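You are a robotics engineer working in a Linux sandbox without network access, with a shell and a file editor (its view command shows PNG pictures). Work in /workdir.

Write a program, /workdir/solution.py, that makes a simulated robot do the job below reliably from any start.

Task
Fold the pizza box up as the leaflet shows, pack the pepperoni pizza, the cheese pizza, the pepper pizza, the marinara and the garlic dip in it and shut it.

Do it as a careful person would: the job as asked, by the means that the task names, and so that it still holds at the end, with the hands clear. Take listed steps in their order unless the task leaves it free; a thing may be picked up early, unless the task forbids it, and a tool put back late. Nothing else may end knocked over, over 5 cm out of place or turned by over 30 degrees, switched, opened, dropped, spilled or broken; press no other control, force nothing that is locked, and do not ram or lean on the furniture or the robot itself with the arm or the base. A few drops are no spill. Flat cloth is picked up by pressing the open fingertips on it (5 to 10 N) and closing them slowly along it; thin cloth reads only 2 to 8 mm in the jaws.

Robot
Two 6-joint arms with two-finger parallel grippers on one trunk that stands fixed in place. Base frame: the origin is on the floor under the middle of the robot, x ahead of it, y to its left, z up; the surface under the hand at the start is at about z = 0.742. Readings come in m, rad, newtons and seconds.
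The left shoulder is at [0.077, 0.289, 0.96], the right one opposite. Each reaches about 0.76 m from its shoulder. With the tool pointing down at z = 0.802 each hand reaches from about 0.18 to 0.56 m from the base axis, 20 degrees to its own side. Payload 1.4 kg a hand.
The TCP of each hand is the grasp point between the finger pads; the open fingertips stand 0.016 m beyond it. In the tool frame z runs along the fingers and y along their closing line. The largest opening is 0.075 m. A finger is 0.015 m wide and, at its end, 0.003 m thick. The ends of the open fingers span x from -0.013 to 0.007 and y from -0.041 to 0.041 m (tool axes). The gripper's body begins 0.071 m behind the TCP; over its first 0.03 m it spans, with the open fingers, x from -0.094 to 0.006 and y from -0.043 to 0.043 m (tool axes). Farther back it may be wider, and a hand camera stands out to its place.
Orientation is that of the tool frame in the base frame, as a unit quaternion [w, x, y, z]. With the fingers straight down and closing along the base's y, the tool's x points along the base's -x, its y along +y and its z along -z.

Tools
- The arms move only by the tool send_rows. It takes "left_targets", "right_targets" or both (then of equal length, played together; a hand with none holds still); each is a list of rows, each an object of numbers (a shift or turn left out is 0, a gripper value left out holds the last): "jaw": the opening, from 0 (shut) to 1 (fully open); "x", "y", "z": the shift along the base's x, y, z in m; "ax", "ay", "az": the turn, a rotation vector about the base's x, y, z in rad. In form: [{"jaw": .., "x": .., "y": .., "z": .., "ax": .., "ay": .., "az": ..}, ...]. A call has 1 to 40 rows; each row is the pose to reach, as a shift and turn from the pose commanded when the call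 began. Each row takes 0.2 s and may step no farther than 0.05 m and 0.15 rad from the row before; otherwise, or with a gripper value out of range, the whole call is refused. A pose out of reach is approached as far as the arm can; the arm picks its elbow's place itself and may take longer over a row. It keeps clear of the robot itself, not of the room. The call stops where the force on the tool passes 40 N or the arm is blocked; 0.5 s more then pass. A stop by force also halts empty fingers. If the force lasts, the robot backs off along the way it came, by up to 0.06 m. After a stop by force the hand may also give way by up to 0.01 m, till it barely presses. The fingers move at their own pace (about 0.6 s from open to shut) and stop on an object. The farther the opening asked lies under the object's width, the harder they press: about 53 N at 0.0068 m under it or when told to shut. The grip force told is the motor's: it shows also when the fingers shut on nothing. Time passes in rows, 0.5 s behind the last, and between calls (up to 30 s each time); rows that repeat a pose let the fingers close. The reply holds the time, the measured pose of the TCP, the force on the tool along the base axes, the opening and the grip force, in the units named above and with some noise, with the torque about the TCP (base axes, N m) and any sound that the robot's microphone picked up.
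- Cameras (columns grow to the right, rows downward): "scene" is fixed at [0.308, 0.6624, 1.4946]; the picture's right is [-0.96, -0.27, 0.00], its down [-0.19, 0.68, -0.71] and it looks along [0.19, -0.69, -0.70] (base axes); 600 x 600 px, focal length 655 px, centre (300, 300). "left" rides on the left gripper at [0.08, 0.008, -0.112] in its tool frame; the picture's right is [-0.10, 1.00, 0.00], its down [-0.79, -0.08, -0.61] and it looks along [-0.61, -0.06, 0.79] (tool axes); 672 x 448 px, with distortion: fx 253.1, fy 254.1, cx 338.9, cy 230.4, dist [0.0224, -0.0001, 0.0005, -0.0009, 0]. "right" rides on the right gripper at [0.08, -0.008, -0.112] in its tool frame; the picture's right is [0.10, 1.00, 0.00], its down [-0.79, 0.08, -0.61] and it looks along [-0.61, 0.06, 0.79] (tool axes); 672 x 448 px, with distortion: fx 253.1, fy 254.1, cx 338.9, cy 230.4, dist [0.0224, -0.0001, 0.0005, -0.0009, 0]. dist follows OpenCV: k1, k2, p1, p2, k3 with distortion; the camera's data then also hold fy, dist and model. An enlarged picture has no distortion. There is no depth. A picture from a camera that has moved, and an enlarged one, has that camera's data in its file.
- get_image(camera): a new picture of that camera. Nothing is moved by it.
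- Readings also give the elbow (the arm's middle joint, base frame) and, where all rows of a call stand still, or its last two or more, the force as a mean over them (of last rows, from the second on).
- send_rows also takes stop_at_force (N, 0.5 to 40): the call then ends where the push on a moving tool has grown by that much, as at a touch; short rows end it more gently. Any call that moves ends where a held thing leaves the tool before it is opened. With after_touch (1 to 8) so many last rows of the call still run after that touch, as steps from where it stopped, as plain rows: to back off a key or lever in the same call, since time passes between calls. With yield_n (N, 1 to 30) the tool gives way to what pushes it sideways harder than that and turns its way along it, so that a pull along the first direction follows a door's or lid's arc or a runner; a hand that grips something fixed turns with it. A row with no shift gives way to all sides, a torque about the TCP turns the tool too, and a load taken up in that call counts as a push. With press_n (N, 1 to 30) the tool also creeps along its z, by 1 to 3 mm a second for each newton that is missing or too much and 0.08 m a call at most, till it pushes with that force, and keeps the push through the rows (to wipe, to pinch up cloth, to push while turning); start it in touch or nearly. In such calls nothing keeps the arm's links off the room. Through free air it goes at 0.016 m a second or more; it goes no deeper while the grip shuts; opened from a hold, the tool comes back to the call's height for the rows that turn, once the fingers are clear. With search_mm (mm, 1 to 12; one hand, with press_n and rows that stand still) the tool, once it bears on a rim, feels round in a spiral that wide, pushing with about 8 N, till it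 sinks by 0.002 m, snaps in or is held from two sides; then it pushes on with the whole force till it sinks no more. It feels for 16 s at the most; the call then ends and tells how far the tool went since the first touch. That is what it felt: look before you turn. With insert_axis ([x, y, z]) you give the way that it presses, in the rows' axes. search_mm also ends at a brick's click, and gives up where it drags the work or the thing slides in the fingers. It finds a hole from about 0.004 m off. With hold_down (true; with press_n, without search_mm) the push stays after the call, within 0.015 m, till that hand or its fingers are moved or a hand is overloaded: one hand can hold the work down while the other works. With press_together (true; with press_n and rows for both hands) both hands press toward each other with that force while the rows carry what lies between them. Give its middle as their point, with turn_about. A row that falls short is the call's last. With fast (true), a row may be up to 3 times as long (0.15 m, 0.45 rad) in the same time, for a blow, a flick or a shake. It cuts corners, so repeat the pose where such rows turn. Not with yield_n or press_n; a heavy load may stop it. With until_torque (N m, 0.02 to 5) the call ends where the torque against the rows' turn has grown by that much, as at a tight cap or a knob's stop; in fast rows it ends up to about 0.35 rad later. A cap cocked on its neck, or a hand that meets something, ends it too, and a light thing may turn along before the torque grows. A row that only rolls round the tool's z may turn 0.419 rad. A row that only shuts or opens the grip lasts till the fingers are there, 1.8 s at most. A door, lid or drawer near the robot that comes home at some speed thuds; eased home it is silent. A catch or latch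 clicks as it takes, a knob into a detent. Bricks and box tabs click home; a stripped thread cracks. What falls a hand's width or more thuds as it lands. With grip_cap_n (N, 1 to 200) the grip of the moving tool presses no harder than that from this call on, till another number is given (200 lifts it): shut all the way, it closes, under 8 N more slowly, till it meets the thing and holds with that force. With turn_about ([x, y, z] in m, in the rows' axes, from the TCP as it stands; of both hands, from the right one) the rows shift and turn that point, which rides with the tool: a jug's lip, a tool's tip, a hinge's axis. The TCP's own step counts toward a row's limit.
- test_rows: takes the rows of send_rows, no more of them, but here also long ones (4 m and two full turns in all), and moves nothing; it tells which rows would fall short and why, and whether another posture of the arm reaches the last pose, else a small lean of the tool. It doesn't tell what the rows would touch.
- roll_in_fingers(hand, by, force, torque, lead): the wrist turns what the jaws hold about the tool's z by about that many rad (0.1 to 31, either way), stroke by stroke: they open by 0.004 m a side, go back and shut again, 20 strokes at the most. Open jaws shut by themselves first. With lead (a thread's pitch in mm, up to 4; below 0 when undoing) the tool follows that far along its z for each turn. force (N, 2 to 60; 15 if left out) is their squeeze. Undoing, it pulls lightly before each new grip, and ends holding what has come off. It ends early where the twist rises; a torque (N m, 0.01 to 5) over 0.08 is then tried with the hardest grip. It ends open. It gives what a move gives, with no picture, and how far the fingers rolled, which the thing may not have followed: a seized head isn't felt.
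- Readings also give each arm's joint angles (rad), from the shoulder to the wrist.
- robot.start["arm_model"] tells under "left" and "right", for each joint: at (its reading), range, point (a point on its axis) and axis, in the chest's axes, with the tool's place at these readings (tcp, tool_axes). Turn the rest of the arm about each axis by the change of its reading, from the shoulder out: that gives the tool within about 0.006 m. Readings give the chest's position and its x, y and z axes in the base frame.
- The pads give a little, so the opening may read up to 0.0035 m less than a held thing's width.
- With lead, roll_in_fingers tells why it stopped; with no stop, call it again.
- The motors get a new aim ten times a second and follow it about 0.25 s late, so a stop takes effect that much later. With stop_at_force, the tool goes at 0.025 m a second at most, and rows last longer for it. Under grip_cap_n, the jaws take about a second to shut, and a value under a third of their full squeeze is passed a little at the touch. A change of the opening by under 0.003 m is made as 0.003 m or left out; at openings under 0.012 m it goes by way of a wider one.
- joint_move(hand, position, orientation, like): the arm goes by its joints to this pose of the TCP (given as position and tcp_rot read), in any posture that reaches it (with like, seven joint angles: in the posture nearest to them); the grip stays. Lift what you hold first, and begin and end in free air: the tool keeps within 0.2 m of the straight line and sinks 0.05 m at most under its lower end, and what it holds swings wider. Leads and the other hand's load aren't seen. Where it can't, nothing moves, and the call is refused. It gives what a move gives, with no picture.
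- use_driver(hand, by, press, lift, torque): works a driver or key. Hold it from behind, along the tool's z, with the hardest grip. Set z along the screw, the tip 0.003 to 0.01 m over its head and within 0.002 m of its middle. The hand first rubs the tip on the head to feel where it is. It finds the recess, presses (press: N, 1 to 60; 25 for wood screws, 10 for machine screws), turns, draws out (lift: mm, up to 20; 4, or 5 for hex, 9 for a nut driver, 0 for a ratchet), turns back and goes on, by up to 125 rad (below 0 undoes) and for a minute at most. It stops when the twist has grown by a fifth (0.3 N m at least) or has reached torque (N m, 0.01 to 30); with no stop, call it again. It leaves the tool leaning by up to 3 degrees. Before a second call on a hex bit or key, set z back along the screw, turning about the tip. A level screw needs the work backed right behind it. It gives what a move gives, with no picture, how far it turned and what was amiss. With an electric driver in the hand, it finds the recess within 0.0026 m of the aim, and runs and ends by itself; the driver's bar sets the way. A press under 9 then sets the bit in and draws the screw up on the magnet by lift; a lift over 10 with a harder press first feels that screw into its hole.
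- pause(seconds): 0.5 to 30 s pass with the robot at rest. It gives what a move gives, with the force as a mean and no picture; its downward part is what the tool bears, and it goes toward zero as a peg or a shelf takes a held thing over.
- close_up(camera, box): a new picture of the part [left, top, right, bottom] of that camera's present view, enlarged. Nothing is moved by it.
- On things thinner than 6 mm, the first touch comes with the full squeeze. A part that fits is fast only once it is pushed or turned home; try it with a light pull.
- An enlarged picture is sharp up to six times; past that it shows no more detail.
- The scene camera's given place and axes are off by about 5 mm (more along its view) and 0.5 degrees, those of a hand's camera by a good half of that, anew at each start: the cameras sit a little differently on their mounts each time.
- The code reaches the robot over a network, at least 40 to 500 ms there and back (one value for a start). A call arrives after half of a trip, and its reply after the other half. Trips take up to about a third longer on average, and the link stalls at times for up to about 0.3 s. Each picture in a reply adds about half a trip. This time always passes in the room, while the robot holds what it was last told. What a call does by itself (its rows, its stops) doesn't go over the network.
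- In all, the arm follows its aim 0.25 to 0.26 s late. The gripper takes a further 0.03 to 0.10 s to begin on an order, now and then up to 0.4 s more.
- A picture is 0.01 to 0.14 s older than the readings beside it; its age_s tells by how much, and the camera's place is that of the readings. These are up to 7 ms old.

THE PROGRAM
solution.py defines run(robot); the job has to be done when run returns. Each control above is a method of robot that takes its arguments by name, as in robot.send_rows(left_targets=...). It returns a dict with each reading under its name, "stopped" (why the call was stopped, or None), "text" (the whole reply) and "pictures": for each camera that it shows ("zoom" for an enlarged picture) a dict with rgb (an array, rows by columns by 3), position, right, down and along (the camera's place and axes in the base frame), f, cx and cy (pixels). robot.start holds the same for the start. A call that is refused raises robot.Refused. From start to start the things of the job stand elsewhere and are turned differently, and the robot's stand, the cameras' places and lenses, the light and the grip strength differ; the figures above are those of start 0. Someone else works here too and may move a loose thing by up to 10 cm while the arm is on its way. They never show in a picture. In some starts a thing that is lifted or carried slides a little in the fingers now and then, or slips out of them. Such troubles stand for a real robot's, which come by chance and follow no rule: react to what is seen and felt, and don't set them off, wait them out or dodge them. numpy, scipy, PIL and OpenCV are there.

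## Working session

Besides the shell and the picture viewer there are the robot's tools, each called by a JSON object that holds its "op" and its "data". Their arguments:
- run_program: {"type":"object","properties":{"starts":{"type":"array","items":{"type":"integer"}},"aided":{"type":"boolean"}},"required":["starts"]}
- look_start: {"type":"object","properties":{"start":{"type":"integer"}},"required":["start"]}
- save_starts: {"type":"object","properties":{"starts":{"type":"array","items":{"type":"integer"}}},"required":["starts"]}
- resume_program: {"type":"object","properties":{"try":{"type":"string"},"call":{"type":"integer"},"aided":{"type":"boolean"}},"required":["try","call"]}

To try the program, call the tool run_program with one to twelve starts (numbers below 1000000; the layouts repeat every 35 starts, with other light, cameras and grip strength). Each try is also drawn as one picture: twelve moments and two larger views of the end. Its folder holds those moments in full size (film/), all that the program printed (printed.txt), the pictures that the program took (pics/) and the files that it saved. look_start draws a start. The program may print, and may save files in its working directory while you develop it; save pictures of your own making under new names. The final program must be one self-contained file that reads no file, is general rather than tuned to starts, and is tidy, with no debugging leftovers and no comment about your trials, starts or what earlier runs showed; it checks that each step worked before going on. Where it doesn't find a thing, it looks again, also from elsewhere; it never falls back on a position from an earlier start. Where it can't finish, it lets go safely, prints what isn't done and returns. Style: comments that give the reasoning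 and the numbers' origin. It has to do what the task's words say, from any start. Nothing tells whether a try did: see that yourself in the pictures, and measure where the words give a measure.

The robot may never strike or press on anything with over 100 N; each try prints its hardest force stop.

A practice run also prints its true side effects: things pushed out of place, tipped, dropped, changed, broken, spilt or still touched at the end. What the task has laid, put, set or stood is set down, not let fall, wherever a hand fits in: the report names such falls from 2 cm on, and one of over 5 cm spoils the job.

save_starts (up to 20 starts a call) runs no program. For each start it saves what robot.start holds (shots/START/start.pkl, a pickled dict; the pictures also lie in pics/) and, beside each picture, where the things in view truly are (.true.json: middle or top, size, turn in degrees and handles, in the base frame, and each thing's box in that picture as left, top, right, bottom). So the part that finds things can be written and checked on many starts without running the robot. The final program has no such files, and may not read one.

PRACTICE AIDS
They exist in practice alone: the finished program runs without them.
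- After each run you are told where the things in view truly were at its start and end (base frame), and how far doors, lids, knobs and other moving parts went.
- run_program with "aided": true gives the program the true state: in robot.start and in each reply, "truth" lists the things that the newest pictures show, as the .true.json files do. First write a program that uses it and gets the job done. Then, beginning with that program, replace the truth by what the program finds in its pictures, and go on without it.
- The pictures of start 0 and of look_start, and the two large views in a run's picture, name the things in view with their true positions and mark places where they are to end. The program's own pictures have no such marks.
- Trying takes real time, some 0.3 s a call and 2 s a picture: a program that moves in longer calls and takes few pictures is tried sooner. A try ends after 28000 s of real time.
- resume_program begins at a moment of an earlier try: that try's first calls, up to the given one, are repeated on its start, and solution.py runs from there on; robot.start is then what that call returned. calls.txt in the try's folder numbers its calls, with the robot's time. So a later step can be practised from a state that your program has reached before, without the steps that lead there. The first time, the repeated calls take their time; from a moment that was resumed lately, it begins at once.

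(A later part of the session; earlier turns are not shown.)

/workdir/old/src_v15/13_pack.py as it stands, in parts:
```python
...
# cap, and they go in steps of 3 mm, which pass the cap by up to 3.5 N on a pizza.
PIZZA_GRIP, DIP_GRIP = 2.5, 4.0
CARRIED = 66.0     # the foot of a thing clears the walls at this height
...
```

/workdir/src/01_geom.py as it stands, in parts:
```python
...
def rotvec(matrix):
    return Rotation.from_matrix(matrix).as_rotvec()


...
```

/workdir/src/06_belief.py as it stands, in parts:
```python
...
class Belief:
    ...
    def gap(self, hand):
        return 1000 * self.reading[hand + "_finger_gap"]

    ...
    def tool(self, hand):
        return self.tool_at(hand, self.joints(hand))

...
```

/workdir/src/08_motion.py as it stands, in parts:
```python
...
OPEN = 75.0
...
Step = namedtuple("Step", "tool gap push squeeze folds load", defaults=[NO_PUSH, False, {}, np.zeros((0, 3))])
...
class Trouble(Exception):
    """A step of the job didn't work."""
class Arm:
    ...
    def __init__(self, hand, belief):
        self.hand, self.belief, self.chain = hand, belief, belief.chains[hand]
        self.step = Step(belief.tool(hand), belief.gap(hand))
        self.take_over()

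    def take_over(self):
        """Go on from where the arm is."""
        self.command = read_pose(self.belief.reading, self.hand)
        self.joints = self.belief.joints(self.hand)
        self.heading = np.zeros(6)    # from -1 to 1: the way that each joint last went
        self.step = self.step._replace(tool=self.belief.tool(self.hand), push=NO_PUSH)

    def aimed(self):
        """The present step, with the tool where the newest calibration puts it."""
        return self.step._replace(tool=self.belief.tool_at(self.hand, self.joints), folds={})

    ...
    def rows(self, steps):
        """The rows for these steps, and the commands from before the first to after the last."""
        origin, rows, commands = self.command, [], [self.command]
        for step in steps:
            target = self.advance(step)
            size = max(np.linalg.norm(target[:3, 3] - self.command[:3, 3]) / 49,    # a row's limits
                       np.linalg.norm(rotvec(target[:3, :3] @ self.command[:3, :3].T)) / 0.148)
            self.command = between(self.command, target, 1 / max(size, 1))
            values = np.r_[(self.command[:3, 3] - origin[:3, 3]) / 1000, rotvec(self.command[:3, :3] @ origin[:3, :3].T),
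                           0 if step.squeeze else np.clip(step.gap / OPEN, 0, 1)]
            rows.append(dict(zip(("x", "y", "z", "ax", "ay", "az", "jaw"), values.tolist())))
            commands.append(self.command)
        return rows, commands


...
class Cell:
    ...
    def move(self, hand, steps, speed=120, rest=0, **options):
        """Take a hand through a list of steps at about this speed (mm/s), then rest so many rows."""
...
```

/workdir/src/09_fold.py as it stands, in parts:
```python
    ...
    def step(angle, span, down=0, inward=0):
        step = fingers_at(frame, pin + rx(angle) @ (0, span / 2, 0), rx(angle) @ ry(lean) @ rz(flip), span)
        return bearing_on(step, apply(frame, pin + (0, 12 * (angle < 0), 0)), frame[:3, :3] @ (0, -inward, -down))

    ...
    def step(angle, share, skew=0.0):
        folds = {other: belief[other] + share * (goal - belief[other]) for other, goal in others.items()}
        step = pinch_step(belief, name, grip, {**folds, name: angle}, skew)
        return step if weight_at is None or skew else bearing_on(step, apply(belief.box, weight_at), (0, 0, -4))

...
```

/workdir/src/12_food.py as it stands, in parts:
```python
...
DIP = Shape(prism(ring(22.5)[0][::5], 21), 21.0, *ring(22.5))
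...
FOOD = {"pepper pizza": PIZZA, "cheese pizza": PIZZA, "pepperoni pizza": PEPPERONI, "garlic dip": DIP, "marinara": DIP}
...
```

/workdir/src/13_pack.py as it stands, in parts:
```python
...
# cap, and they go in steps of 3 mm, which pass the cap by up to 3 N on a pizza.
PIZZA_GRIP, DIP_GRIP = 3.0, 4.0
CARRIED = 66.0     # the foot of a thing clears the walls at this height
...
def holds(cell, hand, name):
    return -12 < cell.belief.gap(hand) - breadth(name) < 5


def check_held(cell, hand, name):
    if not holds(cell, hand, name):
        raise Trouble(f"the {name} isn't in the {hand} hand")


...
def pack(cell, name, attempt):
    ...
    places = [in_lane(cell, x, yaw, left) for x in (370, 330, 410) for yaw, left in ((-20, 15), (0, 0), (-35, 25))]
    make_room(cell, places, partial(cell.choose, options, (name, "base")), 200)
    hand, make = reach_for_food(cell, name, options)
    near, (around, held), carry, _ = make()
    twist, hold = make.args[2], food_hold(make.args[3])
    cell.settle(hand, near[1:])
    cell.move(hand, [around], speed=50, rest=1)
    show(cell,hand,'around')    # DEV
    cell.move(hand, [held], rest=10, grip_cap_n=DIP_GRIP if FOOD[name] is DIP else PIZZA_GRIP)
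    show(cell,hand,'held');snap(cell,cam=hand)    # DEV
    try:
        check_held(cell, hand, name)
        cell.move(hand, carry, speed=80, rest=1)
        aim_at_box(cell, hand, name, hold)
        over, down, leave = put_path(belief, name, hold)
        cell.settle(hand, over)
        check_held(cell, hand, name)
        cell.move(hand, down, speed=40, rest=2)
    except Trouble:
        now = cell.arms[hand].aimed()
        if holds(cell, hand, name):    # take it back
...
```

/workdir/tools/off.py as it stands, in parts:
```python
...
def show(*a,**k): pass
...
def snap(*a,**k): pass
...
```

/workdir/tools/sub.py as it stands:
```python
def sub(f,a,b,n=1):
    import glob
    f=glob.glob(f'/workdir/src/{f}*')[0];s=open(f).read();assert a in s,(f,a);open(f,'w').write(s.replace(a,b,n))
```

View /workdir/runs/092_start87/film.png

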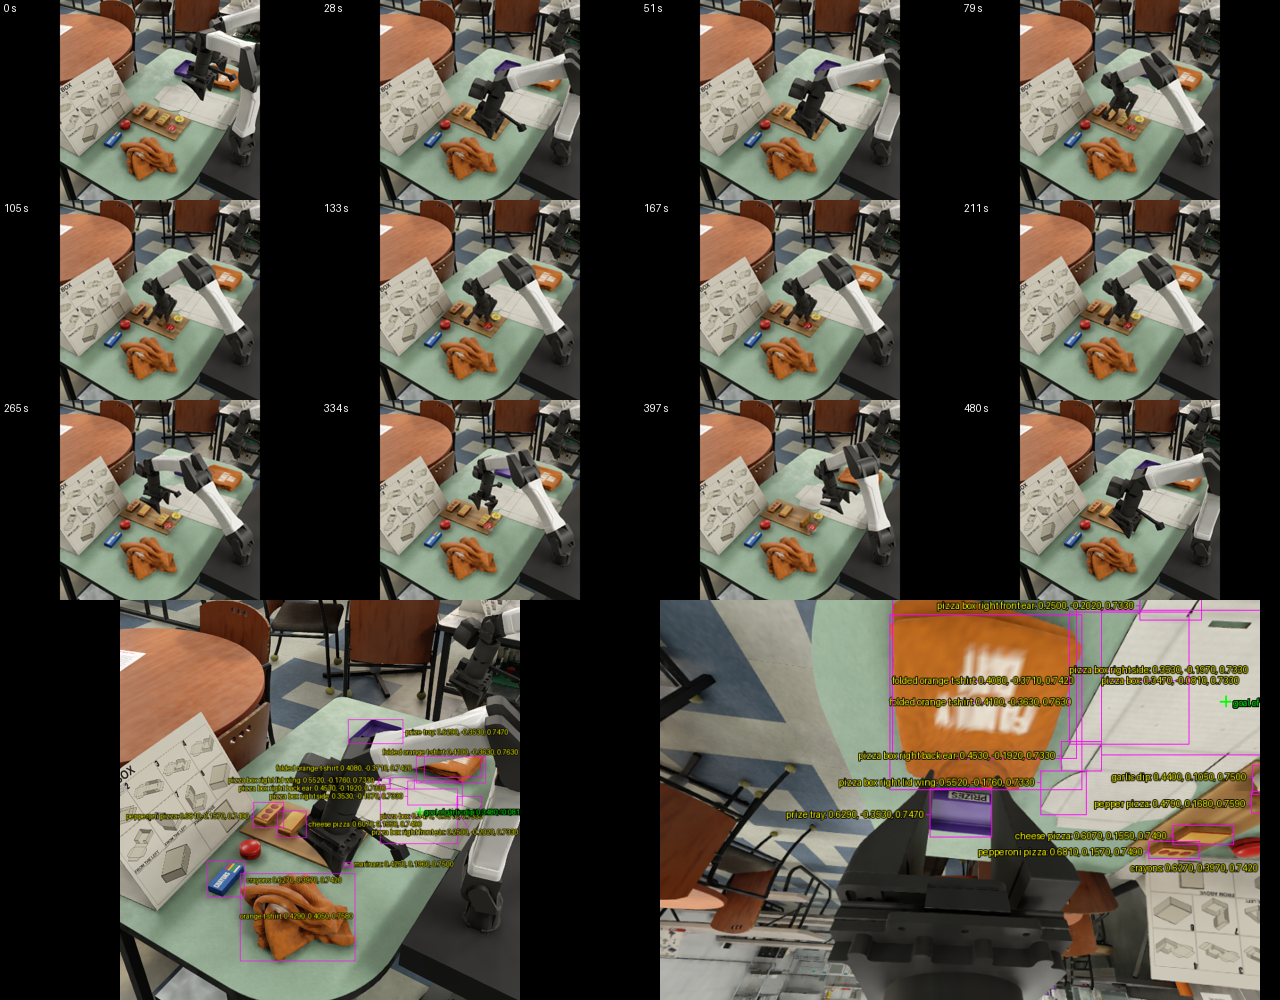

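```bash
cd /workdir
python3 - <<'E'
exec(open('tools/sub.py').read())
sub('08','''        self.step = Step(belief.tool(hand), belief.gap(hand))
        self.take_over()
''','''        self.step = Step(belief.tool(hand), belief.gap(hand))
        self.squeeze_to = 0.0    # the opening that is ordered for the rest of the present squeeze
        self.take_over()
''')
sub('08','''            values = np.r_[(self.command[:3, 3] - origin[:3, 3]) / 1000, rotvec(self.command[:3, :3] @ origin[:3, :3].T),
                           0 if step.squeeze else np.clip(step.gap / OPEN, 0, 1)]''','''            self.squeeze_to *= step.squeeze
            values = np.r_[(self.command[:3, 3] - origin[:3, 3]) / 1000, rotvec(self.command[:3, :3] @ origin[:3, :3].T),
                           np.clip((self.squeeze_to if step.squeeze else step.gap) / OPEN, 0, 1)]''')
sub('13','PIZZA_GRIP, DIP_GRIP = 3.0, 4.0','PIZZA_GRIP, DIP_GRIP = 2.5, 4.0')
sub('13','''def check_held(cell, hand, name):
    if not holds(cell, hand, name):
        raise Trouble(f"the {name} isn't in the {hand} hand")
''','''def grip_food(cell, hand, name, step):
    """Close on a thing and then keep that opening: jaws that are left told to shut tighten now and then, and dent it."""
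    arm = cell.arms[hand]
    arm.squeeze_to = 0
    cell.move(hand, [step], rest=10, grip_cap_n=DIP_GRIP if FOOD[name] is DIP else PIZZA_GRIP)
    show(cell,hand,'held')    # DEV
    if not holds(cell, hand, name):
        raise Trouble(f"the {name} isn't in the {hand} hand")
    arm.squeeze_to = cell.belief.gap(hand) - 0.5


def check_held(cell, hand, name):
    if cell.belief.reading[hand + "_finger_force"] < 0.6:    # it has come loose or is gone
        grip_food(cell, hand, name, cell.arms[hand].aimed())
''')
sub('13','''    cell.move(hand, [held], rest=10, grip_cap_n=DIP_GRIP if FOOD[name] is DIP else PIZZA_GRIP)
    show(cell,hand,'held');snap(cell,cam=hand)    # DEV
    try:
        check_held(cell, hand, name)
''','''    try:
        grip_food(cell, hand, name, held)
''')
E
sed -n 1,215p src/09_fold.py
```

```text
# ---------------------------------------------------------------------------------------------
# Moving the box about by a side wall. The wrists bend little, so each part of the job needs the
# box at its own distance.
# ---------------------------------------------------------------------------------------------

Grip = namedtuple("Grip", "along radius slant flip depth skew")


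def pinch_step(belief, name, grip, folds, skew=0.0, spare=0.0):
    """The hand on a panel, with the creases at these angles.

    The fingers cross the panel's edge at (along, radius) of its crease's frame and reach that
    depth over it, slanted in its plane from square to the crease. With a skew the panel stands
    across the jaws: its edge on the outer pad, and the inner fingertip on its face.
    """
    frame = (belief.panel(name, folds) @ crease_frame(name, grip.along)
             @ pose((0, grip.radius, -CARD / 2), rx(skew - 90) @ ry(grip.slant)))
    gap = grip.depth * cos(grip.slant) * np.tan(np.radians(skew)) + CARD / cos(skew)
    return fingers_at(frame, (0, -gap / 2, -grip.depth), rz(grip.flip), min(gap + spare, OPEN),
                      squeeze=not spare, folds=folds)


def spaced(first, last, spacing=15):
    return np.linspace(first, last, 2 + int(abs(last - first) / spacing))


def carry_path(belief, wall, grip, stages):
    """Hold the box by a wall and take it through these poses and crease angles."""
    around = pinch_step(belief, wall, grip, {}, spare=20)
    held = [pinch_step(belief, wall, grip, stage) for stage in [{}, *stages]]
    free = pinch_step(belief, wall, grip, stages[-1], spare=20)
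    return [drawn_back(around, grip.depth + 20), around], held, [free, drawn_back(free, grip.depth + 20)]


def take_wall(cell, options):
    """Pinch a side wall. Gives the hand and the rest of the best of these carrying paths."""
    hand, make = cell.reach_for(options, touching=HANDS)
    near, held, leave = make()
    cell.move(hand, near, speed=60)
    cell.move(hand, held[:1], rest=4, grip_cap_n=50)
    cell.check_pinch(hand)
    return hand, held[1:], leave


def slide_path(belief, wall, grip, goal):
    return carry_path(belief, wall, grip, [{"box": between(belief.box, goal, share)} for share in (0.5, 1)])


def slide_options(belief, goal):
    """The hand grips toward the back, where the middle of the box's weight lies."""
    return [(abs(along - 40) / 30 + abs(slant) / 15, partial(slide_path, belief, wall, Grip(s * along, WALL, slant, flip, 23, 0), goal))
            for (wall, s), along, slant, flip in itertools.product(zip(HANDS, (1, -1)), (0, -35, 35), (0, -15, 15, -30, 30), (0, 180))
            if belief[wall] > 60]


def slide_box(cell, goal):
    hand, held, leave = take_wall(cell, slide_options(cell.belief, goal))
    cell.move(hand, held, speed=80)
    cell.work(hand, held[-1:], most=4)
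    cell.move(hand, leave, speed=80)
    cell.belief.put_box(goal)
    cell.belief.box_may_slide(6)
    cell.inspect(hand)


def in_lane(cell, x, yaw=None, left=0):
    """A pose of the box on its first line or to the left of it, with its middle this far ahead of the robot."""
    place = cell.lane @ pose(((x - cell.lane[0, 3]) / cell.lane[0, 0], left, 0))
    return pose((*place[:2, 3], cell.belief["box"][2]), place[:3, :3] if yaw is None else rz(yaw))


def make_room(cell, places, rate, leeway=40):
    """Slide the box to the place that a task rates best. The first is preferred, and so is staying within its leeway."""
    belief, here = cell.belief, cell.belief.box
    least, best = np.inf, here
    for place in [here, *places]:
        cost = 10 * np.linalg.norm(place[:2, 3] - places[0][:2, 3]) / leeway + 10 * (place is not here)
        if cost < least:
            belief.put_box(place)
            cost += rate(limit=min(least - cost, cell.TOO_TIGHT))[0]
            belief.put_box(here)
        if cost < least and place is not here:
            cost += cell.choose(slide_options(belief, place), HANDS)[0]
        if cost < least:
            least, best = cost, place
    if best is not here:
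        slide_box(cell, best)


def approach(cell, distance, leeway, *task, **more):
    """Bring the box to about this distance, or to wherever a task has room, and reach for it."""
    places = [in_lane(cell, distance + share * leeway) for share in (0, -0.5, 0.5, -1, 1, 1.5)]
    make_room(cell, places, partial(cell.choose, *task, **more), leeway)
    return cell.reach_for(*task, **more)


# ---------------------------------------------------------------------------------------------
# Folding. A crease takes about 0.15 N m. Pushed with a fingertip, that bends the soft arm by
# centimetres; turned in a pinch, by a degree. So flaps are pinched wherever the wrist allows.
# ---------------------------------------------------------------------------------------------

KEPT = 0.6       # the share of a bend that a crease keeps ...
SETTING = 30     # ... when it has been held for so many seconds
FARTHEST = 155   # a crease bends no farther
ENOUGH_TO_PINCH = 25    # a flatter flap gives the jaws too little lever to stand it up


def prise_path(belief, name, tilt, along, lean, flip, dip):
    """One fingertip pins the blank, the other pad catches a flap's edge, and the hand tips over.

    The outer tip first dips to the table, which is a card's thickness or 2.3 degrees lower. Card slips at
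    0.4 of its load, so the arm pushes inward to share the squeeze between the pinning tip and the table.
    """
    frame, width = belief.box @ crease_frame(name, along), width_of(name)
    gap, spare, force = OPEN - 1, 5, 28
    pin = np.array([0, spare + width - gap, CARD / 2 + 5.5 * sin(abs(lean))])

    def step(angle, span, down=0, inward=0):
        step = fingers_at(frame, pin + rx(angle) @ (0, span / 2, 0), rx(angle) @ ry(lean) @ rz(flip), span)
        return bearing_on(step, apply(frame, pin + (0, 12 * (angle < 0), 0)), frame[:3, :3] @ (0, -inward, -down))

    def gripping(angle, inward):
        span = -pin[1] * cos(angle) + np.sqrt(width ** 2 - (pin[1] * sin(angle)) ** 2)
        return step(angle, span, force, inward)._replace(gap=span - 18)

    over, free = step(-dip, gap), step(tilt, gap)
    lift = [gripping(share * tilt, 6.5 - 2 * share) for share in (0, 0.5, 1)]
    return ([raised(over, 25), raised(over, 8)], [over, step(-dip, gap, force)], [gripping(-dip, 8.5)], lift,
            [step(tilt, gap, force), free, raised(free, 25)])


def prise(cell, name, places, distance, dip):
    """Bend a flap that lies too flat to be pinched. It gains about 18 degrees each time."""
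    belief = cell.belief
    options = [(abs(along) / 30 + abs(lean), partial(prise_path, belief, name, 27, along, lean, flip, dip))
               for along, lean, flip in itertools.product(places, (0, -12, 12), (0, 180))]
    hand, make = approach(cell, *distance, options, touching=(name, PANELS[name][0]))
    near, down, catch, lift, leave = make()
    cell.settle(hand, near[1:])
    cell.move(hand, down, speed=50)
    cell.move(hand, catch, rest=2, grip_cap_n=19)
    cell.move(hand, lift, speed=70)
    cell.wait(SETTING)
    show(cell,hand,'lifted')    # DEV
    cell.move(hand, leave[:1], speed=20, rest=2)
    cell.move(hand, leave[1:], speed=80, rest=1)
    belief.box_may_slide(5)
    belief.assume(name, belief[name] + 18, 10)
    # This view is along the crease. From over the box's middle, two angles can look alike.
    belief.see_box(cell.picture(hand))
    belief.box_may_slide(3)
    cell.inspect(hand)


def fold_path(belief, name, grip, farthest, others, weight_at=None, pressed=0):
    """Turn a panel in a pinch while other creases go to their angles, and keep a point of the box pressed down.

    Where the hand can't lie flat enough, the jaws ease and the upper fingertip presses the panel down for the last degrees.
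    """
    first, final = belief[name], KEPT * farthest

    def step(angle, share, skew=0.0):
        folds = {other: belief[other] + share * (goal - belief[other]) for other, goal in others.items()}
        step = pinch_step(belief, name, grip, {**folds, name: angle}, skew)
        return step if weight_at is None or skew else bearing_on(step, apply(belief.box, weight_at), (0, 0, -4))

    around = pinch_step(belief, name, grip, {}, grip.skew, 18 + 10 * sin(grip.slant) ** 2)
    shut = pinch_step(belief, name, grip, {}, grip.skew)
    upright = [step(first + grip.skew - skew, 0, skew) for skew in spaced(grip.skew, 0)[1:]]
    angles = spaced(first + grip.skew, farthest - pressed)[1:]
    over = [step(angle, number / len(angles)) for number, angle in enumerate(angles, 1)]
    last = max(final, first + grip.skew)
    back = [step(angle, 1) for angle in spaced(farthest - pressed, last)[1:]]
    if pressed:    # half way between straight down and square to the panel, neither the fingertip nor the box slides
        force = 15 * unit(belief.panel(name, {name: farthest})[:3, 2] - (0, 0, 1))
        loaded = bearing_on(over[-1], apply(over[-1].tool, TIP), force)
        eased = raised(loaded, -7)._replace(gap=CARD + 3 + grip.depth * sin(pressed), push=loaded.push, squeeze=False)
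        over, back = over + [loaded, eased], [loaded, over[-1]] + back
    free = pinch_step(belief, name, grip, {**others, name: final}, last - final, 30)
    return ([drawn_back(around, grip.depth + 20), around], [shut] + upright, over,
            back + [raised(back[-1], 0), free, drawn_back(free, grip.depth + 20)])


def fold(cell, name, hand, make, grip_force):
    """Pinch a flap, bend it beyond its place and hold it while the crease sets."""
    belief = cell.belief
    near, upright, over, leave = make()
    cell.settle(hand, near)
    cell.move(hand, upright[:1], rest=2, grip_cap_n=25)
    cell.move(hand, upright[1:], speed=50, rest=2)
    belief.loosen(name, 15)    # it is sought anew if the pinch has missed
    cell.check_pinch(hand)
    cell.move(hand, over, speed=90, grip_cap_n=grip_force)
    show(cell,hand,'over')    # DEV
    cell.wait(SETTING)
    show(cell,hand,'set')    # DEV
    cell.move(hand, leave, speed=90)
    belief.box_may_slide(6)
    for crease, angle in leave[-1].folds.items():
        belief.assume(crease, angle, 10 if carries(name, crease) or crease in belief.row_of(name) else 3)
    cell.inspect(hand)


def fold_flap(cell, name, farthest, attempt):
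    """Fold a side wall or one of the lid's flaps, which has to lie well within reach for that."""
    belief, width = cell.belief, width_of(name)
    ends = far_edge(name)[:, 0]
    places = np.unique(np.clip((0, -25, 25, -50, 50), ends.min() + 6, ends.max() - 6))
    distance = (400, 80) if name in HANDS else (252, 20)
    for error in np.roll((0, -0.9, 0.9), -attempt):    # the wrist's true tilt is uncertain by a degree
        if belief[name] < ENOUGH_TO_PINCH:
            prise(cell, name, places, distance, (3.3 if name == "lip" else 4.1) + error)
    if belief[name] < ENOUGH_TO_PINCH:
        return
    ears = {ear: -22 for ear in CREASES if PANELS[ear][0] == name}    # they meet the blank and bend back
```

```bash
cd /workdir && cp -r src old/src_v17 && ./mk && timeout 200 python3 tools/all.py 7 2>&1 | tail -5 | cut -c1-200
```

```text
7 [ 356. -136.  -15.] prise:r0 prise:r0 fold:r0 =93 | prise:r12 prise:r10 slide:r0(400) fold:r21 =89 | fold:l23 =47 | fold:l3 =85 | fold:r27 =47 | fold:r8 =85 | fold:r4 =86 | fold:r33 =38 | fold:r8 =8
```

{"op": "run_program", "data": {"starts": [105,106,107,108,109,110,77,113,114,116,118,122], "aided": true}}

```text
start 105: the program ran to its end; ended at 3141 s after 1039 calls; force stops 2, the hardest at 40 N; side effects: none; picture: runs/093_start105/film.png
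truly, at the start (base frame, m): pizza box middle [0.313, -0.191, 0.741], turned -96.0 degrees; pepperoni pizza middle [0.594, 0.025, 0.757], turned -93.0 degrees; pizza box inside top [0.315, -0.191, 0.743], turned -96.0 degrees; cheese pizza middle [0.521, 0.03, 0.757], turned -91.0 degrees; pepper pizza middle [0.447, 0.034, 0.757], turned -94.0 degrees; marinara middle [0.377, 0.079, 0.758], turned -94.0 degrees; garlic dip middle [0.372, -0.001, 0.758], turned -94.0 degrees; pizza box back wall middle [0.414, -0.201, 0.741], turned to -0.0 degrees (shut 90.0, open 0.0); pizza box right side middle [0.302, -0.306, 0.741], turned to 0.0 degrees (shut 90.0, open 0.0); pizza box left side middle [0.325, -0.075, 0.741], turned to 0.0 degrees (shut 90.0, open 0.0); pizza box front wall middle [0.213, -0.18, 0.741], turned to -0.0 degrees (shut 90.0, open 0.0); pizza box right back ear middle [0.402, -0.316, 0.741], turned to 0.0 degrees (shut 90.0, open 0.0); pizza box left back ear middle [0.425, -0.085, 0.741], turned to 0.0 degrees (shut 90.0, open 0.0); pizza box wall top middle [0.185, -0.177, 0.741], turned to -0.0 degrees (shut 90.0, open 0.0); pizza box lid middle [0.51, -0.211, 0.741], turned to 0.0 degrees (shut 90.0, open 0.0); pizza box right front ear middle [0.2, -0.296, 0.741], turned to -0.0 degrees (shut 90.0, open 0.0)
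truly, at the end (base frame, m): pizza box middle [0.35, -0.188, 0.741], turned -78.0 degrees; pizza box inside top [0.352, -0.188, 0.743], turned -78.0 degrees; cheese pizza middle [0.379, -0.191, 0.752], turned 12.0 degrees; pepper pizza middle [0.389, -0.24, 0.752], turned -169.0 degrees; marinara middle [0.321, -0.23, 0.753], turned -32.0 degrees; folded orange t-shirt middle [0.339, -0.475, 0.771], turned -94.0 degrees; pizza box right side middle [0.37, -0.278, 0.766], turned to 90.3 degrees (shut 90.0, open 0.0); pizza box right lid wing middle [0.373, -0.271, 0.768], turned to 93.3 degrees (shut 90.0, open 0.0); folded orange t-shirt middle [0.336, -0.483, 0.75], turned -97.0 degrees; orange t-shirt middle [0.44, 0.286, 0.766], its own corners (two of the hem, then the upper outer ends) [[0.457, 0.229, 0.745], [0.414, 0.259, 0.741], [0.474, 0.292, 0.741], [0.295, 0.299, 0.747]], the middle of its top edge [0.406, 0.329, 0.741], 20% lying open; pizza box wall top middle [0.278, -0.204, 0.79], turned to 89.2 degrees (shut 90.0, open 0.0); pizza box lid middle [0.357, -0.187, 0.787], turned to 95.0 degrees (shut 90.0, open 0.0); pizza box right back ear middle [0.436, -0.235, 0.766], turned to 89.5 degrees (shut 90.0, open 0.0); pizza box inner wall middle [0.282, -0.203, 0.766], turned to 90.0 degrees (shut 90.0, open 0.0); pizza box front wall middle [0.275, -0.204, 0.766], turned to 89.4 degrees (shut 90.0, open 0.0); pizza box lid flap middle [0.287, -0.202, 0.764], turned to 84.6 degrees (shut 90.0, open 0.0)
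truly, parts that move: pizza box back wall turns from 90 (shut) to 0 (open) degrees: -0 at the start, -1.4 to 90.5 on the way, 87.6 at the end; pizza box right side turns from 90 (shut) to 0 (open) degrees: 0 at the start, 0 to 151.6 on the way, 90.3 at the end; pizza box left side turns from 90 (shut) to 0 (open) degrees: 0 at the start, 0 to 156.5 on the way, 89.9 at the end; pizza box front wall turns from 90 (shut) to 0 (open) degrees: -0 at the start, -4.1 to 90.7 on the way, 89.4 at the end; pizza box right back ear turns from 90 (shut) to 0 (open) degrees: 0 at the start, -42.7 to 154.5 on the way, 89.5 at the end; pizza box left back ear turns from 90 (shut) to 0 (open) degrees: 0 at the start, -60 to 146.6 on the way, 89.4 at the end; pizza box wall top turns from 90 (shut) to 0 (open) degrees: -0 at the start, -0.3 to 91.2 on the way, 89.2 at the end; pizza box lid turns from 90 (shut) to 0 (open) degrees: 0 at the start, -0.4 to 95 on the way, 95 at the end
Trouble when trying to fold the left side up: stopped in row 2 (right hand): the force on the tool passed its limit at 40 N (the readings are from after the stop); the commanded pose is now the measured one

start 106: the program ran to its end; ended at 2838 s after 789 calls; force stops 0; side effects: none; picture: runs/093_start106/film.png
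truly, at the start (base frame, m): pizza box middle [0.388, -0.152, 0.736], turned -93.0 degrees; pepperoni pizza middle [0.556, 0.12, 0.752], turned -90.0 degrees; pizza box inside top [0.389, -0.152, 0.737], turned -93.0 degrees; cheese pizza middle [0.482, 0.121, 0.752], turned -88.0 degrees; pepper pizza middle [0.408, 0.122, 0.752], turned -91.0 degrees; marinara middle [0.337, 0.164, 0.753], turned -91.0 degrees; garlic dip middle [0.335, 0.084, 0.753], turned -91.0 degrees; pizza box front wall middle [0.287, -0.147, 0.736], turned to -0.0 degrees (shut 90.0, open 0.0); wooden serving board middle [0.441, 0.122, 0.738], turned -91.0 degrees; pizza box wall top middle [0.259, -0.146, 0.736], turned to -0.0 degrees (shut 90.0, open 0.0); pizza box inner wall middle [0.231, -0.144, 0.736], turned to 0.0 degrees (shut 90.0, open 0.0); orange t-shirt middle [0.348, 0.368, 0.761], its own corners (two of the hem, then the upper outer ends) [[0.37, 0.313, 0.74], [0.324, 0.339, 0.736], [0.382, 0.377, 0.735], [0.202, 0.369, 0.741]], the middle of its top edge [0.31, 0.409, 0.736], 20% lying open; pizza box right front ear middle [0.28, -0.263, 0.736], turned to -0.0 degrees (shut 90.0, open 0.0); pizza box left front ear middle [0.291, -0.031, 0.736], turned to -0.0 degrees (shut 90.0, open 0.0); pizza box right side middle [0.382, -0.268, 0.736], turned to 0.0 degrees (shut 90.0, open 0.0); pizza box left side middle [0.394, -0.036, 0.736], turned to 0.0 degrees (shut 90.0, open 0.0)
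truly, at the end (base frame, m): pizza box middle [0.34, -0.149, 0.736], turned -77.0 degrees; pizza box inside top [0.342, -0.148, 0.737], turned -77.0 degrees; folded orange t-shirt middle [0.3, -0.414, 0.765], turned -97.0 degrees; orange t-shirt middle [0.348, 0.368, 0.761], its own corners (two of the hem, then the upper outer ends) [[0.37, 0.313, 0.74], [0.324, 0.339, 0.736], [0.382, 0.377, 0.735], [0.202, 0.369, 0.741]], the middle of its top edge [0.31, 0.409, 0.736], 20% lying open; folded orange t-shirt middle [0.301, -0.422, 0.744], turned -97.0 degrees; pizza box right side middle [0.36, -0.238, 0.76], turned to 90.5 degrees (shut 90.0, open 0.0); pizza box right lid wing middle [0.363, -0.231, 0.765], turned to 94.0 degrees (shut 90.0, open 0.0); pizza box wall top middle [0.268, -0.165, 0.785], turned to 84.6 degrees (shut 90.0, open 0.0); pizza box right back ear middle [0.426, -0.195, 0.76], turned to 89.5 degrees (shut 90.0, open 0.0); pizza box lid middle [0.347, -0.147, 0.783], turned to 93.6 degrees (shut 90.0, open 0.0); pizza box lid flap middle [0.276, -0.163, 0.762], turned to 86.1 degrees (shut 90.0, open 0.0); pizza box inner wall middle [0.272, -0.164, 0.761], turned to 94.6 degrees (shut 90.0, open 0.0); pizza box front wall middle [0.265, -0.165, 0.76], turned to 89.4 degrees (shut 90.0, open 0.0); prize tray middle [0.528, -0.396, 0.749], turned -91.0 degrees; crayons middle [0.545, 0.355, 0.744], turned -85.0 degrees; pizza box back wall middle [0.416, -0.132, 0.76], turned to 87.5 degrees (shut 90.0, open 0.0)
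truly, parts that move: pizza box front wall turns from 90 (shut) to 0 (open) degrees: -0 at the start, -0.1 to 90.7 on the way, 89.4 at the end; pizza box wall top turns from 90 (shut) to 0 (open) degrees: -0 at the start, -0.4 to 86.5 on the way, 84.6 at the end; pizza box inner wall turns from 90 (shut) to 0 (open) degrees: 0 at the start, 0 to 154.9 on the way, 94.6 at the end; pizza box right front ear turns from 90 (shut) to 0 (open) degrees: -0 at the start, -41 to 140 on the way, 89.6 at the end; pizza box left front ear turns from 90 (shut) to 0 (open) degrees: -0 at the start, -48.9 to 137.2 on the way, 89.6 at the end; pizza box right side turns from 90 (shut) to 0 (open) degrees: 0 at the start, 0 to 151.2 on the way, 90.5 at the end; pizza box left side turns from 90 (shut) to 0 (open) degrees: 0 at the start, 0 to 153.4 on the way, 89.4 at the end; pizza box right back ear turns from 90 (shut) to 0 (open) degrees: 0 at the start, -41.5 to 154.1 on the way, 89.5 at the end

start 107: the program ran to its end; ended at 2757 s after 862 calls; force stops 0; side effects: none; picture: runs/093_start107/film.png
truly, at the start (base frame, m): pizza box middle [0.453, -0.175, 0.736], turned -87.0 degrees; pepperoni pizza middle [0.572, 0.089, 0.752], turned -84.0 degrees; pizza box inside top [0.454, -0.175, 0.738], turned -87.0 degrees; cheese pizza middle [0.499, 0.082, 0.752], turned -83.0 degrees; pepper pizza middle [0.425, 0.076, 0.752], turned -86.0 degrees; marinara middle [0.35, 0.11, 0.753], turned -85.0 degrees; garlic dip middle [0.356, 0.031, 0.753], turned -85.0 degrees; orange t-shirt middle [0.357, 0.324, 0.761], its own corners (two of the hem, then the upper outer ends) [[0.386, 0.272, 0.741], [0.336, 0.292, 0.737], [0.389, 0.337, 0.736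], [0.212, 0.306, 0.742]], the middle of its top edge [0.314, 0.359, 0.737], 20% lying open; pizza box inner wall middle [0.296, -0.182, 0.736], turned to 0.0 degrees (shut 90.0, open 0.0); pizza box wall top middle [0.323, -0.181, 0.736], turned to -0.0 degrees (shut 90.0, open 0.0); pizza box front wall middle [0.351, -0.179, 0.736], turned to -0.0 degrees (shut 90.0, open 0.0); pizza box left front ear middle [0.345, -0.064, 0.736], turned to -0.0 degrees (shut 90.0, open 0.0); pizza box right front ear middle [0.355, -0.295, 0.736], turned to -0.0 degrees (shut 90.0, open 0.0); crayons middle [0.553, 0.337, 0.745], turned -77.0 degrees; pizza box left side middle [0.447, -0.059, 0.736], turned to 0.0 degrees (shut 90.0, open 0.0); pizza box right side middle [0.458, -0.291, 0.736], turned to 0.0 degrees (shut 90.0, open 0.0)
truly, at the end (base frame, m): pizza box middle [0.351, -0.174, 0.736], turned -77.0 degrees; pepperoni pizza middle [0.368, -0.12, 0.747], turned 12.0 degrees; pizza box inside top [0.353, -0.174, 0.738], turned -77.0 degrees; cheese pizza middle [0.379, -0.175, 0.747], turned 13.0 degrees; pepper pizza middle [0.388, -0.225, 0.747], turned -168.0 degrees; marinara middle [0.321, -0.221, 0.748], turned -23.0 degrees; garlic dip middle [0.305, -0.142, 0.748], turned -24.0 degrees; orange t-shirt middle [0.357, 0.324, 0.761], its own corners (two of the hem, then the upper outer ends) [[0.386, 0.272, 0.741], [0.336, 0.292, 0.737], [0.389, 0.337, 0.736], [0.212, 0.306, 0.742]], the middle of its top edge [0.314, 0.359, 0.737], 20% lying open; folded orange t-shirt middle [0.417, -0.442, 0.766], turned -83.0 degrees; pizza box right side middle [0.372, -0.263, 0.761], turned to 89.8 degrees (shut 90.0, open 0.0); pizza box right lid wing middle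 [0.375, -0.257, 0.764], turned to 93.2 degrees (shut 90.0, open 0.0); pizza box right front ear middle [0.293, -0.251, 0.761], turned to 89.6 degrees (shut 90.0, open 0.0); folded orange t-shirt middle [0.416, -0.45, 0.745], turned -85.0 degrees; pizza box wall top middle [0.279, -0.191, 0.786], turned to 84.2 degrees (shut 90.0, open 0.0); pizza box right back ear middle [0.437, -0.22, 0.761], turned to 89.4 degrees (shut 90.0, open 0.0); pizza box lid middle [0.358, -0.172, 0.782], turned to 94.9 degrees (shut 90.0, open 0.0)
truly, parts that move: pizza box inner wall turns from 90 (shut) to 0 (open) degrees: 0 at the start, 0 to 154.8 on the way, 94.9 at the end; pizza box wall top turns from 90 (shut) to 0 (open) degrees: -0 at the start, -0 to 86.4 on the way, 84.2 at the end; pizza box front wall turns from 90 (shut) to 0 (open) degrees: -0 at the start, -0.1 to 90.7 on the way, 89.4 at the end; pizza box left front ear turns from 90 (shut) to 0 (open) degrees: -0 at the start, -36.8 to 137.4 on the way, 89.6 at the end; pizza box right front ear turns from 90 (shut) to 0 (open) degrees: -0 at the start, -27.8 to 139.8 on the way, 89.6 at the end; pizza box left side turns from 90 (shut) to 0 (open) degrees: 0 at the start, 0 to 150.2 on the way, 90 at the end; pizza box right side turns from 90 (shut) to 0 (open) degrees: 0 at the start, 0 to 147.9 on the way, 89.8 at the end; pizza box right back ear turns from 90 (shut) to 0 (open) degrees: 0 at the start, -27.8 to 146.5 on the way, 89.4 at the end

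start 108: the program ran to its end; ended at 2693 s after 790 calls; force stops 1, the hardest at 40 N; side effects: none; picture: runs/093_start108/film.png
truly, at the start (base frame, m): pizza box middle [0.332, -0.103, 0.743], turned -89.0 degrees; pepperoni pizza middle [0.595, 0.149, 0.759], turned -93.0 degrees; pizza box inside top [0.333, -0.103, 0.745], turned -89.0 degrees; cheese pizza middle [0.521, 0.155, 0.759], turned -91.0 degrees; pepper pizza middle [0.447, 0.16, 0.759], turned -94.0 degrees; marinara middle [0.378, 0.204, 0.76], turned -94.0 degrees; garlic dip middle [0.372, 0.125, 0.76], turned -94.0 degrees; pizza box left side middle [0.33, 0.013, 0.743], turned to 0.0 degrees (shut 90.0, open 0.0); pizza box front wall middle [0.23, -0.105, 0.743], turned to -0.0 degrees (shut 90.0, open 0.0); pizza box back wall middle [0.433, -0.101, 0.743], turned to -0.0 degrees (shut 90.0, open 0.0); pizza box wall top middle [0.203, -0.105, 0.743], turned to -0.0 degrees (shut 90.0, open 0.0); pizza box left front ear middle [0.227, 0.011, 0.743], turned to -0.0 degrees (shut 90.0, open 0.0); pizza box left back ear middle [0.43, 0.015, 0.743], turned to 0.0 degrees (shut 90.0, open 0.0); pizza box right side middle [0.334, -0.219, 0.743], turned to 0.0 degrees (shut 90.0, open 0.0); wooden serving board middle [0.48, 0.157, 0.746], turned -94.0 degrees; pizza box inner wall middle [0.175, -0.106, 0.743], turned to 0.0 degrees (shut 90.0, open 0.0)
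truly, at the end (base frame, m): pizza box middle [0.353, -0.098, 0.743], turned -79.0 degrees; pepper pizza middle [0.393, -0.151, 0.754], turned 11.0 degrees; marinara middle [0.325, -0.144, 0.755], turned 7.0 degrees; garlic dip middle [0.309, -0.063, 0.755], turned 4.0 degrees; folded orange t-shirt middle [0.318, -0.36, 0.773], turned -95.0 degrees; orange t-shirt middle [0.4, 0.408, 0.768], its own corners (two of the hem, then the upper outer ends) [[0.419, 0.351, 0.747], [0.374, 0.38, 0.743], [0.434, 0.415, 0.743], [0.254, 0.417, 0.749]], the middle of its top edge [0.364, 0.45, 0.743], 20% lying open; folded orange t-shirt middle [0.316, -0.368, 0.752], turned -96.0 degrees; pizza box right side middle [0.371, -0.188, 0.768], turned to 89.3 degrees (shut 90.0, open 0.0); pizza box right lid wing middle [0.374, -0.181, 0.773], turned to 93.2 degrees (shut 90.0, open 0.0); pizza box right front ear middle [0.293, -0.173, 0.768], turned to 89.6 degrees (shut 90.0, open 0.0); prize tray middle [0.539, -0.363, 0.757], turned -94.0 degrees; pizza box right back ear middle [0.438, -0.147, 0.768], turned to 89.4 degrees (shut 90.0, open 0.0); pizza box wall top middle [0.281, -0.112, 0.793], turned to 86.9 degrees (shut 90.0, open 0.0); pizza box lid flap middle [0.289, -0.11, 0.771], turned to 86.7 degrees (shut 90.0, open 0.0); pizza box inner wall middle [0.285, -0.111, 0.769], turned to 92.3 degrees (shut 90.0, open 0.0); pizza box front wall middle [0.278, -0.113, 0.768], turned to 89.4 degrees (shut 90.0, open 0.0)
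truly, parts that move: pizza box left side turns from 90 (shut) to 0 (open) degrees: 0 at the start, 0 to 153.2 on the way, 89.3 at the end; pizza box front wall turns from 90 (shut) to 0 (open) degrees: -0 at the start, -0.1 to 90.7 on the way, 89.4 at the end; pizza box back wall turns from 90 (shut) to 0 (open) degrees: -0 at the start, -6.3 to 90.5 on the way, 87.5 at the end; pizza box wall top turns from 90 (shut) to 0 (open) degrees: -0 at the start, -0 to 88.9 on the way, 86.9 at the end; pizza box left front ear turns from 90 (shut) to 0 (open) degrees: -0 at the start, -48.4 to 138.1 on the way, 89.6 at the end; pizza box left back ear turns from 90 (shut) to 0 (open) degrees: 0 at the start, -48.8 to 152.4 on the way, 89.4 at the end; pizza box right side turns from 90 (shut) to 0 (open) degrees: 0 at the start, 0 to 152.6 on the way, 89.3 at the end; pizza box inner wall turns from 90 (shut) to 0 (open) degrees: 0 at the start, 0 to 154.9 on the way, 92.3 at the end

start 109: the program ran to its end; ended at 2667 s after 821 calls; force stops 2, the hardest at 47 N; side effects: none; picture: runs/093_start109/film.png
truly, at the start (base frame, m): pizza box middle [0.402, -0.183, 0.741], turned -87.0 degrees; pepperoni pizza middle [0.569, 0.097, 0.757], turned -85.0 degrees; pizza box inside top [0.404, -0.183, 0.743], turned -87.0 degrees; cheese pizza middle [0.495, 0.091, 0.757], turned -83.0 degrees; pepper pizza middle [0.421, 0.085, 0.757], turned -86.0 degrees; marinara middle [0.346, 0.12, 0.758], turned -86.0 degrees; garlic dip middle [0.353, 0.04, 0.758], turned -86.0 degrees; pizza box front wall middle [0.301, -0.188, 0.741], turned to -0.0 degrees (shut 90.0, open 0.0); pizza box wall top middle [0.273, -0.19, 0.741], turned to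 -0.0 degrees (shut 90.0, open 0.0); pizza box left front ear middle [0.294, -0.072, 0.741], turned to -0.0 degrees (shut 90.0, open 0.0); pizza box inner wall middle [0.246, -0.191, 0.741], turned to 0.0 degrees (shut 90.0, open 0.0); wooden serving board middle [0.454, 0.088, 0.744], turned -86.0 degrees; pizza box left side middle [0.396, -0.067, 0.741], turned to 0.0 degrees (shut 90.0, open 0.0); orange t-shirt middle [0.35, 0.327, 0.766], its own corners (two of the hem, then the upper outer ends) [[0.378, 0.275, 0.745], [0.329, 0.296, 0.741], [0.382, 0.34, 0.741], [0.205, 0.311, 0.747]], the middle of its top edge [0.307, 0.363, 0.741], 20% lying open; pizza box right front ear middle [0.305, -0.304, 0.741], turned to -0.0 degrees (shut 90.0, open 0.0); pizza box right side middle [0.408, -0.3, 0.741], turned to 0.0 degrees (shut 90.0, open 0.0)
truly, at the end (base frame, m): pizza box middle [0.344, -0.182, 0.741], turned -77.0 degrees; pepperoni pizza middle [0.36, -0.128, 0.752], turned 12.0 degrees; pizza box inside top [0.345, -0.182, 0.743], turned -77.0 degrees; cheese pizza middle [0.372, -0.184, 0.752], turned 12.0 degrees; pepper pizza middle [0.383, -0.232, 0.752], turned -169.0 degrees; marinara middle [0.311, -0.227, 0.753], turned -86.0 degrees; garlic dip middle [0.298, -0.15, 0.753], turned -23.0 degrees; orange t-shirt middle [0.35, 0.327, 0.766], its own corners (two of the hem, then the upper outer ends) [[0.378, 0.275, 0.745], [0.329, 0.296, 0.741], [0.382, 0.34, 0.741], [0.205, 0.311, 0.747]], the middle of its top edge [0.307, 0.363, 0.741], 20% lying open; folded orange t-shirt middle [0.4, -0.446, 0.771], turned -88.0 degrees; pizza box right side middle [0.364, -0.271, 0.766], turned to 90.0 degrees (shut 90.0, open 0.0); pizza box right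 lid wing middle [0.367, -0.265, 0.77], turned to 93.5 degrees (shut 90.0, open 0.0); folded orange t-shirt middle [0.404, -0.449, 0.75], turned -86.0 degrees; pizza box wall top middle [0.272, -0.199, 0.79], turned to 87.4 degrees (shut 90.0, open 0.0); pizza box lid middle [0.35, -0.181, 0.789], turned to 93.6 degrees (shut 90.0, open 0.0); pizza box right back ear middle [0.429, -0.228, 0.766], turned to 89.4 degrees (shut 90.0, open 0.0); pizza box lid flap middle [0.28, -0.197, 0.767], turned to 86.1 degrees (shut 90.0, open 0.0)
truly, parts that move: pizza box front wall turns from 90 (shut) to 0 (open) degrees: -0 at the start, -0.1 to 90.7 on the way, 89.4 at the end; pizza box wall top turns from 90 (shut) to 0 (open) degrees: -0 at the start, -0 to 89.5 on the way, 87.4 at the end; pizza box left front ear turns from 90 (shut) to 0 (open) degrees: -0 at the start, -43.8 to 136.8 on the way, 89.6 at the end; pizza box inner wall turns from 90 (shut) to 0 (open) degrees: 0 at the start, 0 to 154.9 on the way, 91.8 at the end; pizza box left side turns from 90 (shut) to 0 (open) degrees: 0 at the start, 0 to 152 on the way, 89.4 at the end; pizza box right front ear turns from 90 (shut) to 0 (open) degrees: -0 at the start, -30.9 to 140 on the way, 89.6 at the end; pizza box right side turns from 90 (shut) to 0 (open) degrees: 0 at the start, 0 to 149 on the way, 90 at the end; pizza box right back ear turns from 90 (shut) to 0 (open) degrees: 0 at the start, -31.5 to 146.7 on the way, 89.4 at the end
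Trouble when trying to fold the right side up: stopped in row 7 (right hand): the force on the tool passed its limit at 47 N (the readings are from after the stop); the commanded pose is now the measured one

start 110: the program ran to its end; ended at 2886 s after 806 calls; force stops 0; side effects: none; picture: runs/093_start110/film.png
truly, at the start (base frame, m): pizza box middle [0.381, -0.106, 0.746], turned -77.0 degrees; pepperoni pizza middle [0.661, 0.173, 0.762], turned -87.0 degrees; pizza box inside top [0.383, -0.105, 0.747], turned -77.0 degrees; cheese pizza middle [0.587, 0.17, 0.762], turned -85.0 degrees; pepper pizza middle [0.513, 0.168, 0.762], turned -88.0 degrees; marinara middle [0.44, 0.206, 0.763], turned -88.0 degrees; garlic dip middle [0.443, 0.126, 0.763], turned -88.0 degrees; pizza box front wall middle [0.282, -0.129, 0.746], turned to -0.0 degrees (shut 90.0, open 0.0); pizza box wall top middle [0.255, -0.136, 0.746], turned to -0.0 degrees (shut 90.0, open 0.0); pizza box left side middle [0.354, 0.007, 0.746], turned to 0.0 degrees (shut 90.0, open 0.0); pizza box left front ear middle [0.254, -0.017, 0.746], turned to -0.0 degrees (shut 90.0, open 0.0); pizza box inner wall middle [0.229, -0.142, 0.746], turned to -0.0 degrees (shut 90.0, open 0.0); pizza box back wall middle [0.479, -0.082, 0.746], turned to -0.0 degrees (shut 90.0, open 0.0); pizza box right side middle [0.408, -0.219, 0.746], turned to 0.0 degrees (shut 90.0, open 0.0); pizza box right front ear middle [0.308, -0.243, 0.746], turned to -0.0 degrees (shut 90.0, open 0.0); pizza box left back ear middle [0.452, 0.03, 0.746], turned to 0.0 degrees (shut 90.0, open 0.0)
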